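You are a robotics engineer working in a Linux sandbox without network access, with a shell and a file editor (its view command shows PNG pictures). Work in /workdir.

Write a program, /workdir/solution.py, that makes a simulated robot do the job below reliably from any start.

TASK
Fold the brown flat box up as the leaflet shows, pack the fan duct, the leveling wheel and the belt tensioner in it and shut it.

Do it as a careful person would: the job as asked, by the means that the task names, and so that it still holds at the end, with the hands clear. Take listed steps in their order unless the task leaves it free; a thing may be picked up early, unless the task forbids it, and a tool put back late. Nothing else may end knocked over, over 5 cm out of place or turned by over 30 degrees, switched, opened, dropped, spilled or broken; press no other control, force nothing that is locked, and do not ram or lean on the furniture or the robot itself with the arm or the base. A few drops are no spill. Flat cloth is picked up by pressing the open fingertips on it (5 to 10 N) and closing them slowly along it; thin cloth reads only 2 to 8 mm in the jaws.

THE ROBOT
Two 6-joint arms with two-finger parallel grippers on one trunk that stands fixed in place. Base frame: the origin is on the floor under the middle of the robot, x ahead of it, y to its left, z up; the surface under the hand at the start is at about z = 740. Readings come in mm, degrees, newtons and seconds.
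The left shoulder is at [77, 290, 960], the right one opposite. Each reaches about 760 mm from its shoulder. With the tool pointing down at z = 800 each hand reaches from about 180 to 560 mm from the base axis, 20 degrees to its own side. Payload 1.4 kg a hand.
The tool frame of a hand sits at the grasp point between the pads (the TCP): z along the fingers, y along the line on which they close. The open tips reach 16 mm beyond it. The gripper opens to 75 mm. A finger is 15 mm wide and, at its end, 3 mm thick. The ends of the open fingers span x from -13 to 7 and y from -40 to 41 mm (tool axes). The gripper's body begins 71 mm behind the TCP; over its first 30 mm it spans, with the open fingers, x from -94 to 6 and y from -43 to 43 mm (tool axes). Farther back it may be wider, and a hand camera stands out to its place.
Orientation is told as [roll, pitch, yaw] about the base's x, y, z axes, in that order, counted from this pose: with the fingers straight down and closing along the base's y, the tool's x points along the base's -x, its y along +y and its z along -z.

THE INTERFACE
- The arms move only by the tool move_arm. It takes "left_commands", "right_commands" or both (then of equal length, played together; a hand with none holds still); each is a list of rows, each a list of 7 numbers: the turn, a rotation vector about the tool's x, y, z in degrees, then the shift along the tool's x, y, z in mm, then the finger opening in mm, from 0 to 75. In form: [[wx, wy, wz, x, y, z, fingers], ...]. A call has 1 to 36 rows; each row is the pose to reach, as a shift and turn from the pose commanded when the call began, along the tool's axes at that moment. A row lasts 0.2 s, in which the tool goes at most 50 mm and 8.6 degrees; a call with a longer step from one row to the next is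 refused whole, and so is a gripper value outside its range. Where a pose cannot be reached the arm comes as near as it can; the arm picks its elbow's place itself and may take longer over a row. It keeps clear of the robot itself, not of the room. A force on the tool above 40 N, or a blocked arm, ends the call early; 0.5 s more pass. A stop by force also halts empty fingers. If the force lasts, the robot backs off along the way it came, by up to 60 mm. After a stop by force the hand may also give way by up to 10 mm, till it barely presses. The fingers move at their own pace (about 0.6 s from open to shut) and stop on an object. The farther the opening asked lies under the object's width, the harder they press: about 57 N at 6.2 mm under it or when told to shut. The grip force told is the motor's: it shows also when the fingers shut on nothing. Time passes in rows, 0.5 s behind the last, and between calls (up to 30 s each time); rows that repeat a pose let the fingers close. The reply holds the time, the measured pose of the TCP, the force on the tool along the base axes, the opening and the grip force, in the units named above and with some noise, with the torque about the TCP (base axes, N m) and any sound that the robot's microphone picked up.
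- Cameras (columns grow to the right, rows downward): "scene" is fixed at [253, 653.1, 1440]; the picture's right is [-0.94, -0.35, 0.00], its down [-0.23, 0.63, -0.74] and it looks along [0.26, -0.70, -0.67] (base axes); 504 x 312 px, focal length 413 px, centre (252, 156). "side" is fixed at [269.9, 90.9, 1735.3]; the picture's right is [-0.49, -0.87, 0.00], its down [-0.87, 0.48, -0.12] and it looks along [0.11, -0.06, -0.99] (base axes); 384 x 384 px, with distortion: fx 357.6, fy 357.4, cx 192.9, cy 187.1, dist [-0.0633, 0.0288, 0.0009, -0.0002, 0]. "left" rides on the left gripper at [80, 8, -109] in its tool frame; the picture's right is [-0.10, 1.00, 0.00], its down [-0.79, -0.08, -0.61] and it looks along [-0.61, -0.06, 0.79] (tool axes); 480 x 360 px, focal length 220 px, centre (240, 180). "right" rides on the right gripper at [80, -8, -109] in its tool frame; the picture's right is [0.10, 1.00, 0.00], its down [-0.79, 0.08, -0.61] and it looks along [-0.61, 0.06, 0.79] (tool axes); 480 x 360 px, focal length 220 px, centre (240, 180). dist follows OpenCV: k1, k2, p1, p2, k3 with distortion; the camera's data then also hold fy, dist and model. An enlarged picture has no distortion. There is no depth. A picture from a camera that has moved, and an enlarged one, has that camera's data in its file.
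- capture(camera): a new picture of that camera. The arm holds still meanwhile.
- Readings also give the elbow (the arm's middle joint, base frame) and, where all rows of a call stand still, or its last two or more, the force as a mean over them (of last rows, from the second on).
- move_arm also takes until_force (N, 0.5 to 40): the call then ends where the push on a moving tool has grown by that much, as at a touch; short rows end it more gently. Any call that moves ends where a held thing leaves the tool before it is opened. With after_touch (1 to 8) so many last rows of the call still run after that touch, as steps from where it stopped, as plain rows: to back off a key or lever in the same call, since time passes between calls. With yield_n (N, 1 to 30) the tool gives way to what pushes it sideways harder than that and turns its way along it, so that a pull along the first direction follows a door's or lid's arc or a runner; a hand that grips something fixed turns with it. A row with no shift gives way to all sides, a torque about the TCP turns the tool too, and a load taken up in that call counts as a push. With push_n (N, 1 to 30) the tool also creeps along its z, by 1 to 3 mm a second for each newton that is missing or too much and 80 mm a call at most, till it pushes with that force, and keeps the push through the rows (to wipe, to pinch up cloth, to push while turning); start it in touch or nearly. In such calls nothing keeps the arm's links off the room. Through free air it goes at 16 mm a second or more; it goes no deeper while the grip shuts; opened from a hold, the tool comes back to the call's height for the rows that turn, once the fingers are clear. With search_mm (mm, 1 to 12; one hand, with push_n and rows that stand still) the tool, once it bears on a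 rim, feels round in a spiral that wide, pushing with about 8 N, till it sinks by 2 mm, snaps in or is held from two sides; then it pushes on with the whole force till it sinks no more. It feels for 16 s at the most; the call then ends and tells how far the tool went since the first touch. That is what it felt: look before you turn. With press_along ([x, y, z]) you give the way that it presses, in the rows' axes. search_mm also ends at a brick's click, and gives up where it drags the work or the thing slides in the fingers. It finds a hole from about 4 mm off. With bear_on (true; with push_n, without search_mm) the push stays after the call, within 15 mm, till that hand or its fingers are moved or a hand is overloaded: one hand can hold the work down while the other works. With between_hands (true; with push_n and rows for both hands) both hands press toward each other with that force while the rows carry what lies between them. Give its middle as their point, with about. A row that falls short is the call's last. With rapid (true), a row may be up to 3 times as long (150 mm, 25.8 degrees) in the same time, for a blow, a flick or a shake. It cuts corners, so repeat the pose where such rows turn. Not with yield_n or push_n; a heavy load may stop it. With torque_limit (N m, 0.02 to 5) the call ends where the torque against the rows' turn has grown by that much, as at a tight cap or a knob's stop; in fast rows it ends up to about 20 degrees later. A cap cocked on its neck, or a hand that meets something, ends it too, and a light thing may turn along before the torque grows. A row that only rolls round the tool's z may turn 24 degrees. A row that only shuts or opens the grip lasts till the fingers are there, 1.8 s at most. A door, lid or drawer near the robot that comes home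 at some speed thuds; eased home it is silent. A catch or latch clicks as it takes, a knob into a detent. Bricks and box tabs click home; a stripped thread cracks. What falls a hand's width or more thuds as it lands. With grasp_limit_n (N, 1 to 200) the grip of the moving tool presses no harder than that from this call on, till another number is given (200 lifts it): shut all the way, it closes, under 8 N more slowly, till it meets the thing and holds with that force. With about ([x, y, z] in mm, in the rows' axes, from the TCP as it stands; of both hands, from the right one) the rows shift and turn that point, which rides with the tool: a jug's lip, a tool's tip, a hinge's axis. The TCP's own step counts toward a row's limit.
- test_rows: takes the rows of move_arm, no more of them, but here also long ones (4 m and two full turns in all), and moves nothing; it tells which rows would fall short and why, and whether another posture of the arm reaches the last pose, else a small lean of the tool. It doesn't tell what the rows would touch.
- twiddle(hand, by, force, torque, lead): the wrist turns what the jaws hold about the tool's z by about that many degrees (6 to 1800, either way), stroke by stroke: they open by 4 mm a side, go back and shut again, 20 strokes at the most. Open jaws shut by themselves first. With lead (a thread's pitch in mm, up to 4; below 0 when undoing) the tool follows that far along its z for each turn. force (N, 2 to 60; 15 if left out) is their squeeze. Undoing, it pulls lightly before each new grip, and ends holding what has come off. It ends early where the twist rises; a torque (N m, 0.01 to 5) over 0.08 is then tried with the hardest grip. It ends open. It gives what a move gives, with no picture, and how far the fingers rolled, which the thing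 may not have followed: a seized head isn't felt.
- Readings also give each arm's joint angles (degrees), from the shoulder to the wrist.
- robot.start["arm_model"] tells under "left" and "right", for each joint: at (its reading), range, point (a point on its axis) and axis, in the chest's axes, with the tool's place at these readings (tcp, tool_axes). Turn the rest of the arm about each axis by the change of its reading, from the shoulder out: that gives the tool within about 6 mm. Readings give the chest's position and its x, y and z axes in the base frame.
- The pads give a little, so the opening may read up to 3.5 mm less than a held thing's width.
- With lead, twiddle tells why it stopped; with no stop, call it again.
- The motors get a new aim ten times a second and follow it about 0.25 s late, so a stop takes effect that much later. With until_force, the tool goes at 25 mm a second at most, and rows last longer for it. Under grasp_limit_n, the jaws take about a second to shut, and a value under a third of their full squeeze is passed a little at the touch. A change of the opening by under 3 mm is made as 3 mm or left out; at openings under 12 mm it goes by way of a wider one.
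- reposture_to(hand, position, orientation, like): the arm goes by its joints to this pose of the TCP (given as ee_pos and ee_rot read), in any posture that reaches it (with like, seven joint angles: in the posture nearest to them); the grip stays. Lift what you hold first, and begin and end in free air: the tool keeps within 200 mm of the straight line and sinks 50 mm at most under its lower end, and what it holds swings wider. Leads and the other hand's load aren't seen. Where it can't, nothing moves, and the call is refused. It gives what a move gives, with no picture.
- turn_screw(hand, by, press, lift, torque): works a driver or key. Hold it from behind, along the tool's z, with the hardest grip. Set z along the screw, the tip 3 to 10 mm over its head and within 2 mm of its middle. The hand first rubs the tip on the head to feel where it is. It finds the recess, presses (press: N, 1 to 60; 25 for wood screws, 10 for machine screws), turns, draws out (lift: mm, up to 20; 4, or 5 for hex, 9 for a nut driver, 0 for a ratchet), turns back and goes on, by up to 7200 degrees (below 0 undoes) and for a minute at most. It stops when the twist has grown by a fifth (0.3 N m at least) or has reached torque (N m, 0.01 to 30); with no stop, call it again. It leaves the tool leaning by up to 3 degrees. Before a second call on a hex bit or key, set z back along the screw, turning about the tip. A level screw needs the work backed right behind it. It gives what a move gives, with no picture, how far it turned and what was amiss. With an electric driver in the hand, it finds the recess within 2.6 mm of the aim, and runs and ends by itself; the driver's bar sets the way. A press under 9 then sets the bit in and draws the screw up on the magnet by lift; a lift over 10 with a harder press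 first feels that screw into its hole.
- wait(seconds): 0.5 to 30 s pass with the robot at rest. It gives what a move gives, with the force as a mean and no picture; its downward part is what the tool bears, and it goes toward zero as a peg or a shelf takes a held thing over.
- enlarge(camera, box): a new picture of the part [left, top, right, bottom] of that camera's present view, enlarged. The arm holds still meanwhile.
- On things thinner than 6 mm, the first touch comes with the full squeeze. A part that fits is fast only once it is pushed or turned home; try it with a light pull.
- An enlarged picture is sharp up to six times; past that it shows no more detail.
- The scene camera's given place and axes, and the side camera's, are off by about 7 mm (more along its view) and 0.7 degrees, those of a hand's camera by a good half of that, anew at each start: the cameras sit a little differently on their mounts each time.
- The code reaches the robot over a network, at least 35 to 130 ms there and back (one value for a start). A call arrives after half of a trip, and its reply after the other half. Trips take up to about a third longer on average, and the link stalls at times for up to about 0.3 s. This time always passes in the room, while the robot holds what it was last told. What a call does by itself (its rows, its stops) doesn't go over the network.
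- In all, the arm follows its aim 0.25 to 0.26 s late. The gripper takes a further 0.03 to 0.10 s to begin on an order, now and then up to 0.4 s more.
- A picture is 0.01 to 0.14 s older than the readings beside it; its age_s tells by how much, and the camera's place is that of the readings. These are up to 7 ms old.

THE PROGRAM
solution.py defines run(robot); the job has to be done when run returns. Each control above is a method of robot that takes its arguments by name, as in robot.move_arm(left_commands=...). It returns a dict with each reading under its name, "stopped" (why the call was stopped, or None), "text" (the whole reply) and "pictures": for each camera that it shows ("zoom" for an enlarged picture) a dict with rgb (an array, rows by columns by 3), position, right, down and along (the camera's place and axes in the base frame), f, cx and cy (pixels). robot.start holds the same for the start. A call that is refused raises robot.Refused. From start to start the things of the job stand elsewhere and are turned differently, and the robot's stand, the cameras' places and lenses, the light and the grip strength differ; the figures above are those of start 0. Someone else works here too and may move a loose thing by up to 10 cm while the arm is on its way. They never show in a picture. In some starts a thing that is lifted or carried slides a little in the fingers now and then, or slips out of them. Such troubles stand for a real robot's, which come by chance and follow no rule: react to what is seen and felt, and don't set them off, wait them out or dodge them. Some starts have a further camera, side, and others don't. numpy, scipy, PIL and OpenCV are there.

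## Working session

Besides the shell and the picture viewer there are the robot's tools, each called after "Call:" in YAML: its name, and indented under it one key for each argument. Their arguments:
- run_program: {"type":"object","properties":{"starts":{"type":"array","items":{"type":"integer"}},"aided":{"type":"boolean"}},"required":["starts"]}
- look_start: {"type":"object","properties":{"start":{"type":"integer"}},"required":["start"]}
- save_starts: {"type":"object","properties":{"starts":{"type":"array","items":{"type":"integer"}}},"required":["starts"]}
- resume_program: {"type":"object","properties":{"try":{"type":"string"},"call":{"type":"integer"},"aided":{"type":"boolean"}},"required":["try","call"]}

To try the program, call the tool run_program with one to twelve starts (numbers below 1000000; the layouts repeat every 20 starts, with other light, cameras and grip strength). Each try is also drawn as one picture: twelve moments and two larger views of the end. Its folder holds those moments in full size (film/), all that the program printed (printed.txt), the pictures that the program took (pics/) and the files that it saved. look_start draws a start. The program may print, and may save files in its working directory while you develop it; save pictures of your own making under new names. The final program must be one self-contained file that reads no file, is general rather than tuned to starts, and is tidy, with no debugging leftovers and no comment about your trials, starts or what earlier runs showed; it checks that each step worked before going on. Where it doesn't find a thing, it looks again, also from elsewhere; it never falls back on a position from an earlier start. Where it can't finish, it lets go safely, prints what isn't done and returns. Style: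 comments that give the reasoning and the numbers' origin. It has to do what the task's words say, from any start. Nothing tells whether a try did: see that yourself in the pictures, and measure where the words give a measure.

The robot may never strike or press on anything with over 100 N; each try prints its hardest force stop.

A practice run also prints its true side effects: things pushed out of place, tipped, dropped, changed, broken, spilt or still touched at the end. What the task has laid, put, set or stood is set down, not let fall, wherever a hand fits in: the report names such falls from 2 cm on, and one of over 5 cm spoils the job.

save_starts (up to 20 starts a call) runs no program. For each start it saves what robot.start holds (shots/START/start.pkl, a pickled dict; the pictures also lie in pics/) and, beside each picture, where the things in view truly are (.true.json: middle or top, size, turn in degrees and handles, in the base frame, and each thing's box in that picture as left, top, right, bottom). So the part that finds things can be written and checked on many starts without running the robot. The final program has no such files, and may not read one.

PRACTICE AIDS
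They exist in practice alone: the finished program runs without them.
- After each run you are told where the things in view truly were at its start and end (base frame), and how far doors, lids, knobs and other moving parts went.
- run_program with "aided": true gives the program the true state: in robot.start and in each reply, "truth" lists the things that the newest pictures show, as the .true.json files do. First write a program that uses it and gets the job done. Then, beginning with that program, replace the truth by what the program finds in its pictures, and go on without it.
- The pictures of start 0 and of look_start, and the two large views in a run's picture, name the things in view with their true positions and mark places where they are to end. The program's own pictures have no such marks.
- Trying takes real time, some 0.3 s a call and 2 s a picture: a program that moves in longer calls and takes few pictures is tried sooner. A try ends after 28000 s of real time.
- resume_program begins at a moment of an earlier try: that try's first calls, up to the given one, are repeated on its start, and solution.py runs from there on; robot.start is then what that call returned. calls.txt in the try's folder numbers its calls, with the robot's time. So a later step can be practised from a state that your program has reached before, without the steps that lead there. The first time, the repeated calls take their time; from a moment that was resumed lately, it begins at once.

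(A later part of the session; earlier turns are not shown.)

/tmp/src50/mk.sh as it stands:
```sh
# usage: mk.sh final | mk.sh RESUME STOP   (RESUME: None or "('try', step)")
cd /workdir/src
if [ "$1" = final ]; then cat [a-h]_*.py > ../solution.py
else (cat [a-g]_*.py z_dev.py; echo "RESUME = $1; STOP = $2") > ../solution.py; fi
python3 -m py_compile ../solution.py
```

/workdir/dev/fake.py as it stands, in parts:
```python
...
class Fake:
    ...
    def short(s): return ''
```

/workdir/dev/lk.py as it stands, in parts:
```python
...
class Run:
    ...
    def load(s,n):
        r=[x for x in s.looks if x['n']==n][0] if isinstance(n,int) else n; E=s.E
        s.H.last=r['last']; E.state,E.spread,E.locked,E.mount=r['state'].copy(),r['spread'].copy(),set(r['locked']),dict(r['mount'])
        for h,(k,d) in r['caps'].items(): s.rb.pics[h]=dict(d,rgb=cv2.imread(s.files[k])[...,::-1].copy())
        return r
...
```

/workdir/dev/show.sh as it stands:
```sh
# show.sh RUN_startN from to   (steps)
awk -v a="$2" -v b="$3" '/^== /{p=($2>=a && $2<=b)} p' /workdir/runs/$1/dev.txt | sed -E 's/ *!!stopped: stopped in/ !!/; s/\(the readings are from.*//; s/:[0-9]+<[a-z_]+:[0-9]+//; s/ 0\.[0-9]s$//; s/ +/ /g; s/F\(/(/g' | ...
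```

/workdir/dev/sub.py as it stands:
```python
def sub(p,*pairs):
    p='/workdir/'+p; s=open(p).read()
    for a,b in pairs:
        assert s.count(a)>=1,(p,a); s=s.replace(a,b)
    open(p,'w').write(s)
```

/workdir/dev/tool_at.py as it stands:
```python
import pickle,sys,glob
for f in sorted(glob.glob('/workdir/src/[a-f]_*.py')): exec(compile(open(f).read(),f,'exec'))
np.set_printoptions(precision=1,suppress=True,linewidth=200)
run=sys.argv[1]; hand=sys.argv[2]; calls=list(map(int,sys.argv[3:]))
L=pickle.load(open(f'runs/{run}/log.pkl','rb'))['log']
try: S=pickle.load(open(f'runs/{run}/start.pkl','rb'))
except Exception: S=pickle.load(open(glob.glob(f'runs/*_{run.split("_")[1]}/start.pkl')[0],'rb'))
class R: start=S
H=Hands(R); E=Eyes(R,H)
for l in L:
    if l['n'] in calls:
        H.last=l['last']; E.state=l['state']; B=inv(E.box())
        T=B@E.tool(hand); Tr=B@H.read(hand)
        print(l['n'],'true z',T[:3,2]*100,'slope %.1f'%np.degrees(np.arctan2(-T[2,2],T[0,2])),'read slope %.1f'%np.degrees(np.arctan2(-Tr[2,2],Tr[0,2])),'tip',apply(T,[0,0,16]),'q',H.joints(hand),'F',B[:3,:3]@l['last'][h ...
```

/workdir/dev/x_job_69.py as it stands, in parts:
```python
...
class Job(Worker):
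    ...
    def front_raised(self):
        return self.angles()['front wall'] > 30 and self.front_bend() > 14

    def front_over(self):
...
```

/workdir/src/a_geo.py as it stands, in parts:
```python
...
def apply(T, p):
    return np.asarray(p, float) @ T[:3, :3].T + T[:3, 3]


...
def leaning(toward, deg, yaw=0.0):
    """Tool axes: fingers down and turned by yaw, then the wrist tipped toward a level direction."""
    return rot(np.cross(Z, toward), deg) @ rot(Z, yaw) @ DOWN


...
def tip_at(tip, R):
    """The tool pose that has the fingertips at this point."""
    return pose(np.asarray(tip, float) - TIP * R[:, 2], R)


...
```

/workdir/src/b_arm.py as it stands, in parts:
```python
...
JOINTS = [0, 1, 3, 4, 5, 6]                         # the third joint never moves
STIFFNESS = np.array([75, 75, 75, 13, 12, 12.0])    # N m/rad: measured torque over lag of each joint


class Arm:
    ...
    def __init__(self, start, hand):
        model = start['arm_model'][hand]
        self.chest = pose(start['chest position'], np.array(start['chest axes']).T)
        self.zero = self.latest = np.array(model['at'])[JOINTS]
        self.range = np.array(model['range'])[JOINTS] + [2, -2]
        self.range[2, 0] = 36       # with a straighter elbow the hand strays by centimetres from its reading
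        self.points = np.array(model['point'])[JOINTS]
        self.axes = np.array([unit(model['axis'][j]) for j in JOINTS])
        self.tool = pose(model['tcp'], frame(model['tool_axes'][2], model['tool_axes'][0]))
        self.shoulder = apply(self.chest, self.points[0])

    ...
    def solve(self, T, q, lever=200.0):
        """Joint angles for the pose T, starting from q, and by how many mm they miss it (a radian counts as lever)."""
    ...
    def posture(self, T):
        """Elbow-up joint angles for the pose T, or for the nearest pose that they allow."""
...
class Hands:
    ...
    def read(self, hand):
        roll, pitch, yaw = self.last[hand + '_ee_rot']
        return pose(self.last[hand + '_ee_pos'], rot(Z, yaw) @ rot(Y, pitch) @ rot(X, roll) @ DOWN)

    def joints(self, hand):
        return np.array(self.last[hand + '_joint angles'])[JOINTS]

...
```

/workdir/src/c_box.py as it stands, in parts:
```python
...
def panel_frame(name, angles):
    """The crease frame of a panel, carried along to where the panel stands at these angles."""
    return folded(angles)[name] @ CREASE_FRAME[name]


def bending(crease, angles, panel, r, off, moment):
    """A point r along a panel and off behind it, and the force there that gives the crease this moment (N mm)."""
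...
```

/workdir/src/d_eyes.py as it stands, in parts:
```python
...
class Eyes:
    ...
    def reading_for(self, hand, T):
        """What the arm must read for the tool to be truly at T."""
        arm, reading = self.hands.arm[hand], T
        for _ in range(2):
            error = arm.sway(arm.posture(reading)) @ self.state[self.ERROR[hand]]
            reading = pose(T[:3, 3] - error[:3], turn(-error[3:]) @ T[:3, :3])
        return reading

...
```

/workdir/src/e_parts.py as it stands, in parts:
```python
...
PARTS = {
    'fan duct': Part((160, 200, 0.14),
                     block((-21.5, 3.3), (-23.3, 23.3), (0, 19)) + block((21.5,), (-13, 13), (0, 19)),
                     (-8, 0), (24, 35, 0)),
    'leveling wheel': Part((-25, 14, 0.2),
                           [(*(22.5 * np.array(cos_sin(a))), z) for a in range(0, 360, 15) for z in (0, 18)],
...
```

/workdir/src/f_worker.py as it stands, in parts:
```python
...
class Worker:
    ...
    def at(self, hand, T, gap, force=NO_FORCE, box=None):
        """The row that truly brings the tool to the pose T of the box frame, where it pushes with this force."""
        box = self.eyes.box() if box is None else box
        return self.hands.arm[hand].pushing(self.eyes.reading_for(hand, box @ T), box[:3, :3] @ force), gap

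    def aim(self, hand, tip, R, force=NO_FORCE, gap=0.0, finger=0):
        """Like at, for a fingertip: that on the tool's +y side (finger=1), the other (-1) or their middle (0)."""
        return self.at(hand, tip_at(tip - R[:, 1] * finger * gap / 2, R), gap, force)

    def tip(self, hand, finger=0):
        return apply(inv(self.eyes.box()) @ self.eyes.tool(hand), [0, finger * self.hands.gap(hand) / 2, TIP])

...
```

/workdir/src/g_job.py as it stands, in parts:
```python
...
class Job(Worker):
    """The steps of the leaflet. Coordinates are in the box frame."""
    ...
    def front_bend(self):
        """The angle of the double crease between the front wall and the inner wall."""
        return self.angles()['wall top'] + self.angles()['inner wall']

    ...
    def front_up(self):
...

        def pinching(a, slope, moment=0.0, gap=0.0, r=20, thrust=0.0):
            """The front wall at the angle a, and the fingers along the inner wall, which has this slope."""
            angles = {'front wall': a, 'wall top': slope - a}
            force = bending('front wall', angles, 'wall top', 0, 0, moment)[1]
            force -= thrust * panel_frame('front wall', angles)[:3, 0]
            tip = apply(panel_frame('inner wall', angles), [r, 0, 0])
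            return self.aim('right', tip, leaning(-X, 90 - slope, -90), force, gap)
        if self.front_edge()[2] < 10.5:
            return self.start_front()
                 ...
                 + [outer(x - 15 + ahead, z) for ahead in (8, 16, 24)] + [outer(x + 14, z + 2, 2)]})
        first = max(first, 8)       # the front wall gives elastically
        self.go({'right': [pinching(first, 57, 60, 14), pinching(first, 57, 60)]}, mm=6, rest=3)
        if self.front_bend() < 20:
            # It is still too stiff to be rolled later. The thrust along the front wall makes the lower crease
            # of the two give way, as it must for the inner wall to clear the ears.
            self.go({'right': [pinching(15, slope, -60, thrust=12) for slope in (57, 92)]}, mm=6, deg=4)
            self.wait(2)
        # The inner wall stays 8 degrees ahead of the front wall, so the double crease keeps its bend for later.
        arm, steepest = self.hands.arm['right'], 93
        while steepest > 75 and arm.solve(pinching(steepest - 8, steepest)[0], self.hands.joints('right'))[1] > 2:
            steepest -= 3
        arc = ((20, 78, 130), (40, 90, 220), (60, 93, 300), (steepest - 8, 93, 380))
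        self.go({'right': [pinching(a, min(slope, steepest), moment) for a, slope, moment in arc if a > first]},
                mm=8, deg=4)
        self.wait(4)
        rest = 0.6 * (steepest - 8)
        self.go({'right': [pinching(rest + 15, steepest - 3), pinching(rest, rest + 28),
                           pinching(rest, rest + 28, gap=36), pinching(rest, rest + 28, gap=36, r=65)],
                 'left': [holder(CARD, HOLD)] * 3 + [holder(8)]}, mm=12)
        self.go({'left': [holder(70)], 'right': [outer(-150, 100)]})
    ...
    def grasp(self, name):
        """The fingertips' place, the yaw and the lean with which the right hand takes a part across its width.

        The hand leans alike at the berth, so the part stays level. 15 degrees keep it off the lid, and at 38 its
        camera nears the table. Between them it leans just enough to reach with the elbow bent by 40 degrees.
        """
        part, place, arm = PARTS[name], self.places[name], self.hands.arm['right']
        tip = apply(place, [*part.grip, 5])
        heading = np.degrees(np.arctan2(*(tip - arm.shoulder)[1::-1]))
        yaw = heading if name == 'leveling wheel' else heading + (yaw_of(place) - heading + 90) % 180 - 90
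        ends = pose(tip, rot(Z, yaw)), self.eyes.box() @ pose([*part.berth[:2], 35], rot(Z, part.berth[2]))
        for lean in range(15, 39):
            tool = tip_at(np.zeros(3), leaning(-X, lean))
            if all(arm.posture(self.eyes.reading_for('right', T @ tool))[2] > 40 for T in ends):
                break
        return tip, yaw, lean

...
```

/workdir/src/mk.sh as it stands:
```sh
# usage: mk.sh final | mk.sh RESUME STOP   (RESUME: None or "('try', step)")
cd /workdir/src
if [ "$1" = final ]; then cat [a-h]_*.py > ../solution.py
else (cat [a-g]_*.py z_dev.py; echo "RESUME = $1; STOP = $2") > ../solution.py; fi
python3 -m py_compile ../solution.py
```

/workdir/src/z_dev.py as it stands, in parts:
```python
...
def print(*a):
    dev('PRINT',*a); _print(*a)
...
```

```bash
cd /workdir; cp dev/x_job_69.py src/g_job.py; python3 - <<'E'
exec(open('dev/sub.py').read())
sub('src/g_job.py',("        return self.angles()['front wall'] > 30 and self.front_bend() > 14\n","        return self.angles()['front wall'] > 30\n"),
('''        def pinching(a, slope, moment=0.0, gap=0.0, r=20, thrust=0.0):
            """The front wall at the angle a, and the fingers along the inner wall, which has this slope."""
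            angles = {'front wall': a, 'wall top': slope - a}
            force = bending('front wall', angles, 'wall top', 0, 0, moment)[1]
            force -= thrust * panel_frame('front wall', angles)[:3, 0]
            tip = apply(panel_frame('inner wall', angles), [r, 0, 0])
            return self.aim('right', tip, leaning(-X, 90 - slope, -90), force, gap)
''','''        def grip(a, slope, r=20):
            """The front wall at the angle a, and the fingers along the inner wall, which has this slope."""
            tip = apply(panel_frame('inner wall', {'front wall': a, 'wall top': slope - a}), [r, 0, 0])
            return tip_at(tip, leaning(-X, 90 - slope, -90))

        def pinching(a, slope, moment=0.0, gap=0.0, r=20, thrust=0.0):
            force = bending('front wall', {'front wall': a}, 'wall top', 0, 0, moment)[1]
            force -= thrust * panel_frame('front wall', {'front wall': a})[:3, 0]
            return self.at('right', grip(a, slope, r), gap, force)
'''),
('''        arm, steepest = self.hands.arm['right'], 93
        while steepest > 75 and arm.solve(pinching(steepest - 8, steepest)[0], self.hands.joints('right'))[1] > 2:
            steepest -= 3
''','''        # Where the tray keeps the box far off, the arm does not reach so steep a pose, and both stop short.
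        steepest = next((slope for slope in range(93, 75, -2) if self.reaches('right', grip(slope - 8, slope))), 75)
'''))
sub('src/f_worker.py',('''    def tip(self, hand, finger=0):
''','''    def reaches(self, hand, T, box=None):
        """Whether the tool gets to the pose T of the box frame with 4 degrees of the elbow's bend to spare."""
        box = self.eyes.box() if box is None else box
        return self.hands.arm[hand].posture(self.eyes.reading_for(hand, box @ T))[2] > ELBOW + 4

    def tip(self, hand, finger=0):
'''))
sub('src/b_arm.py',("""        self.range[2, 0] = 36       # with a straighter elbow the hand strays by centimetres from its reading
""","""        self.range[2, 0] = ELBOW
"""),
("""measured torque over lag of each joint
""","""measured torque over lag of each joint
ELBOW = 36          # the least bend; with a straighter elbow the hand strays by centimetres from its reading
"""))
sub('src/g_job.py',("""        part, place, arm = PARTS[name], self.places[name], self.hands.arm['right']
        tip = apply(place, [*part.grip, 5])
        heading = np.degrees(np.arctan2(*(tip - arm.shoulder)[1::-1]))
""","""        part, place = PARTS[name], self.places[name]
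        tip = apply(place, [*part.grip, 5])
        heading = np.degrees(np.arctan2(*(tip - self.hands.arm['right'].shoulder)[1::-1]))
"""),
("""            tool = tip_at(np.zeros(3), leaning(-X, lean))
            if all(arm.posture(self.eyes.reading_for('right', T @ tool))[2] > 40 for T in ends):
""","""            if all(self.reaches('right', tip_at(np.zeros(3), leaning(-X, lean)), T) for T in ends):
"""),
("Between them it leans just enough to reach with the elbow bent by 40 degrees.","Between them it leans just enough to reach."))
E
cat > /tmp/st.py <<'E'
import pickle,glob
for f in sorted(glob.glob('/workdir/src/[a-g]_*.py')): exec(compile(open(f).read(),f,'exec'))
ck=pickle.load(open('runs/069_start51/ck_9.pkl','rb'))
class R: start=ck['start']
j=Job(R); vars(j.eyes).update(ck['E'])
def grip(a, slope, r=20):
    tip = apply(panel_frame('inner wall', {'front wall': a, 'wall top': slope - a}), [r, 0, 0])
    return tip_at(tip, leaning(-X, 90 - slope, -90))
for x,y,yaw in [(370,160,84),(370,180,84),(370,200,84),(370,220,84),(370,246,84),(345,246,84),(370,246,70),(350,246,70)]:
    j.eyes.state[:3]=x,y,yaw
    print(x,y,yaw,next((s for s in range(93,60,-2) if j.reaches('right',grip(s-8,s))),0),[round(j.hands.arm['right'].posture(j.eyes.reading_for('right',j.eyes.box()@grip(a,s)))[2]) for a,s in((15,92),(40,90),(60,93),(85,93))])
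E
python3 /tmp/st.py; for r in runs/060_start*/dev.txt runs/057_start*/dev.txt; do echo $r $(grep -A12 "== 9" $r | grep -m1 -o "at([0-9 -]*)") $(grep -A14 "== 9" $r | grep LOOK | tail -1 | grep -o "FW.*IW [0-9/-]*"); done
```

```text
370 160 84 85 [50, 49, 36, 36]
370 180 84 83 [38, 36, 36, 36]
370 200 84 79 [36, 36, 36, 36]
370 220 84 77 [36, 36, 36, 36]
370 246 84 73 [36, 36, 36, 36]
345 246 84 75 [36, 36, 36, 36]
370 246 70 77 [36, 36, 36, 36]
350 246 70 79 [36, 36, 36, 36]
runs/060_start15/dev.txt
runs/060_start20/dev.txt at(373 155 85)
runs/060_start3/dev.txt at(373 156 84)
runs/060_start31/dev.txt
runs/060_start32/dev.txt at(371 158 84)
runs/060_start34/dev.txt at(369 155 84)
runs/060_start5/dev.txt at(372 158 85)
runs/060_start6/dev.txt at(372 157 84)
runs/057_start1/dev.txt at(374 155 84)
runs/057_start10/dev.txt at(379 154 84)
runs/057_start14/dev.txt at(366 158 84)
runs/057_start17/dev.txt at(365 157 84)
runs/057_start19/dev.txt at(370 156 84)
runs/057_start4/dev.txt at(366 156 84)
runs/057_start7/dev.txt at(370 158 84)
runs/057_start8/dev.txt at(374 158 84)
```

```bash
cd /workdir; for r in 060_start20 060_start3 060_start32 060_start34 060_start5 060_start6 057_start1 057_start10 057_start14 057_start17 057_start19 057_start4 057_start7 057_start8; do echo "-- $r"; sh dev/show.sh $r 9 9 | grep -E "front_up R.*FW [6-9][0-9]|LOOK.*FW" | cut -c1-130 | sed -E 's/\[.*\] at[^F]*//'; done 2>&1 | head -50; n=$(sh dev/show.sh 060_start20 9 9 | grep -E "front_up R.*FW [6-9][0-9]" | cut -d' ' -f1); python3 dev/tool_at.py 060_start20 right $n
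```

```text
-- 060_start20
171 LOOK lr FW 50/51 WT 16/23 IW 11/1 LS 73/73 LFE 72/74 RS 75/74 RFE 72/74
-- 060_start3
145 LOOK lr FW 48/50 WT 21/30 IW 12/0 LS 73/73 LFE 75/76 RS 76/73 RFE 72/7
-- 060_start32
151 LOOK lr FW 49/51 WT 22/28 IW 11/0 LS 72/72 LFE 73/75 RS 75/74 RFE 74/77
-- 060_start34
139 LOOK lr FW 50/51 WT 16/24 IW 12/1 LS 72/72 LFE 73/74 RS 74/73 RFE 72/74
-- 060_start5
151 LOOK lr FW 50/51 WT 14/21 IW 10/1 LS 74/74 LFE 73/74 RS 76/75 RFE 74/
-- 060_start6
171 LOOK lr FW 50/51 WT 17/23 IW 9/2 LS 73/73 LFE 72/74 RS 76/73 RFE 71/74
-- 057_start1
128 LOOK lr FW 42/42 WT 21/29 IW 9/1 LS 73/72 LFE 71/73 RS 67/66 RFE 71/68
-- 057_start10
139 LOOK lr FW 50/51 WT 14/19 IW 9/1 LS 72/72 LFE 72/74 RS 74/74 RFE 72/74
-- 057_start14
180 LOOK lr FW 49/50 WT 12/9 IW -1/1 LS 71/71 LFE 69/72 RS 69/69 RFE 68/71
-- 057_start17
128 LOOK lr FW 50/51 WT 14/22 IW 11/1 LS 73/73 LFE 72/74 RS 72/72 RFE 73/75
-- 057_start19
128 LOOK lr FW 50/51 WT 16/23 IW 11/1 LS 72/72 LFE 71/73 RS 72/71 RFE 73/74
-- 057_start4
143 LOOK lr FW 47/49 WT 22/32 IW 13/0 LS 73/72 LFE 72/74 RS 76/74 RFE 72/74
-- 057_start7
156 LOOK lr FW 49/51 WT 16/22 IW 9/1 LS 74/73 LFE 72/75 RS 77/73 RFE 72/74
-- 057_start8
139 LOOK lr FW 51/51 WT 13/22 IW 11/2 LS 72/72 LFE 73/74 RS 73/73 RFE 73/74
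```

```bash
cd /workdir; python3 - <<'E'
exec(open('dev/sub.py').read())
sub('src/g_job.py',('''        # The inner wall stays 8 degrees ahead of the front wall, so the double crease keeps its bend for later.
        # Where the tray keeps the box far off, the arm does not reach so steep a pose, and both stop short.
''','''        # The inner wall stays 8 degrees ahead of the front wall, so the double crease keeps its bend for later.
        # They go as far as the arm reaches, which is less where the tray keeps the box far off.
'''))
E
sh src/mk.sh None None; timeout 500 python3 dev/dry.py 11 | tail; sh src/mk.sh None None
```

```text
## 11 t 482 calls 172 pics 95 (370, 171, 108) [22, 31, 23]
  fold the right front ear in: [above:137] r clamp 2/17; [ear_in:143] r clamp 2/13; [ear_in:145] r clamp 1/11;
  fold the left front ear in: [ear_in:145] r slab 16;
  start the front wall: [start_front:188] r clamp 1/5;
  lock the front wall: [finger:248] r clamp 1/5;
  shut the lid: [shut:521] apart 32; [shut:528] apart 32;
```

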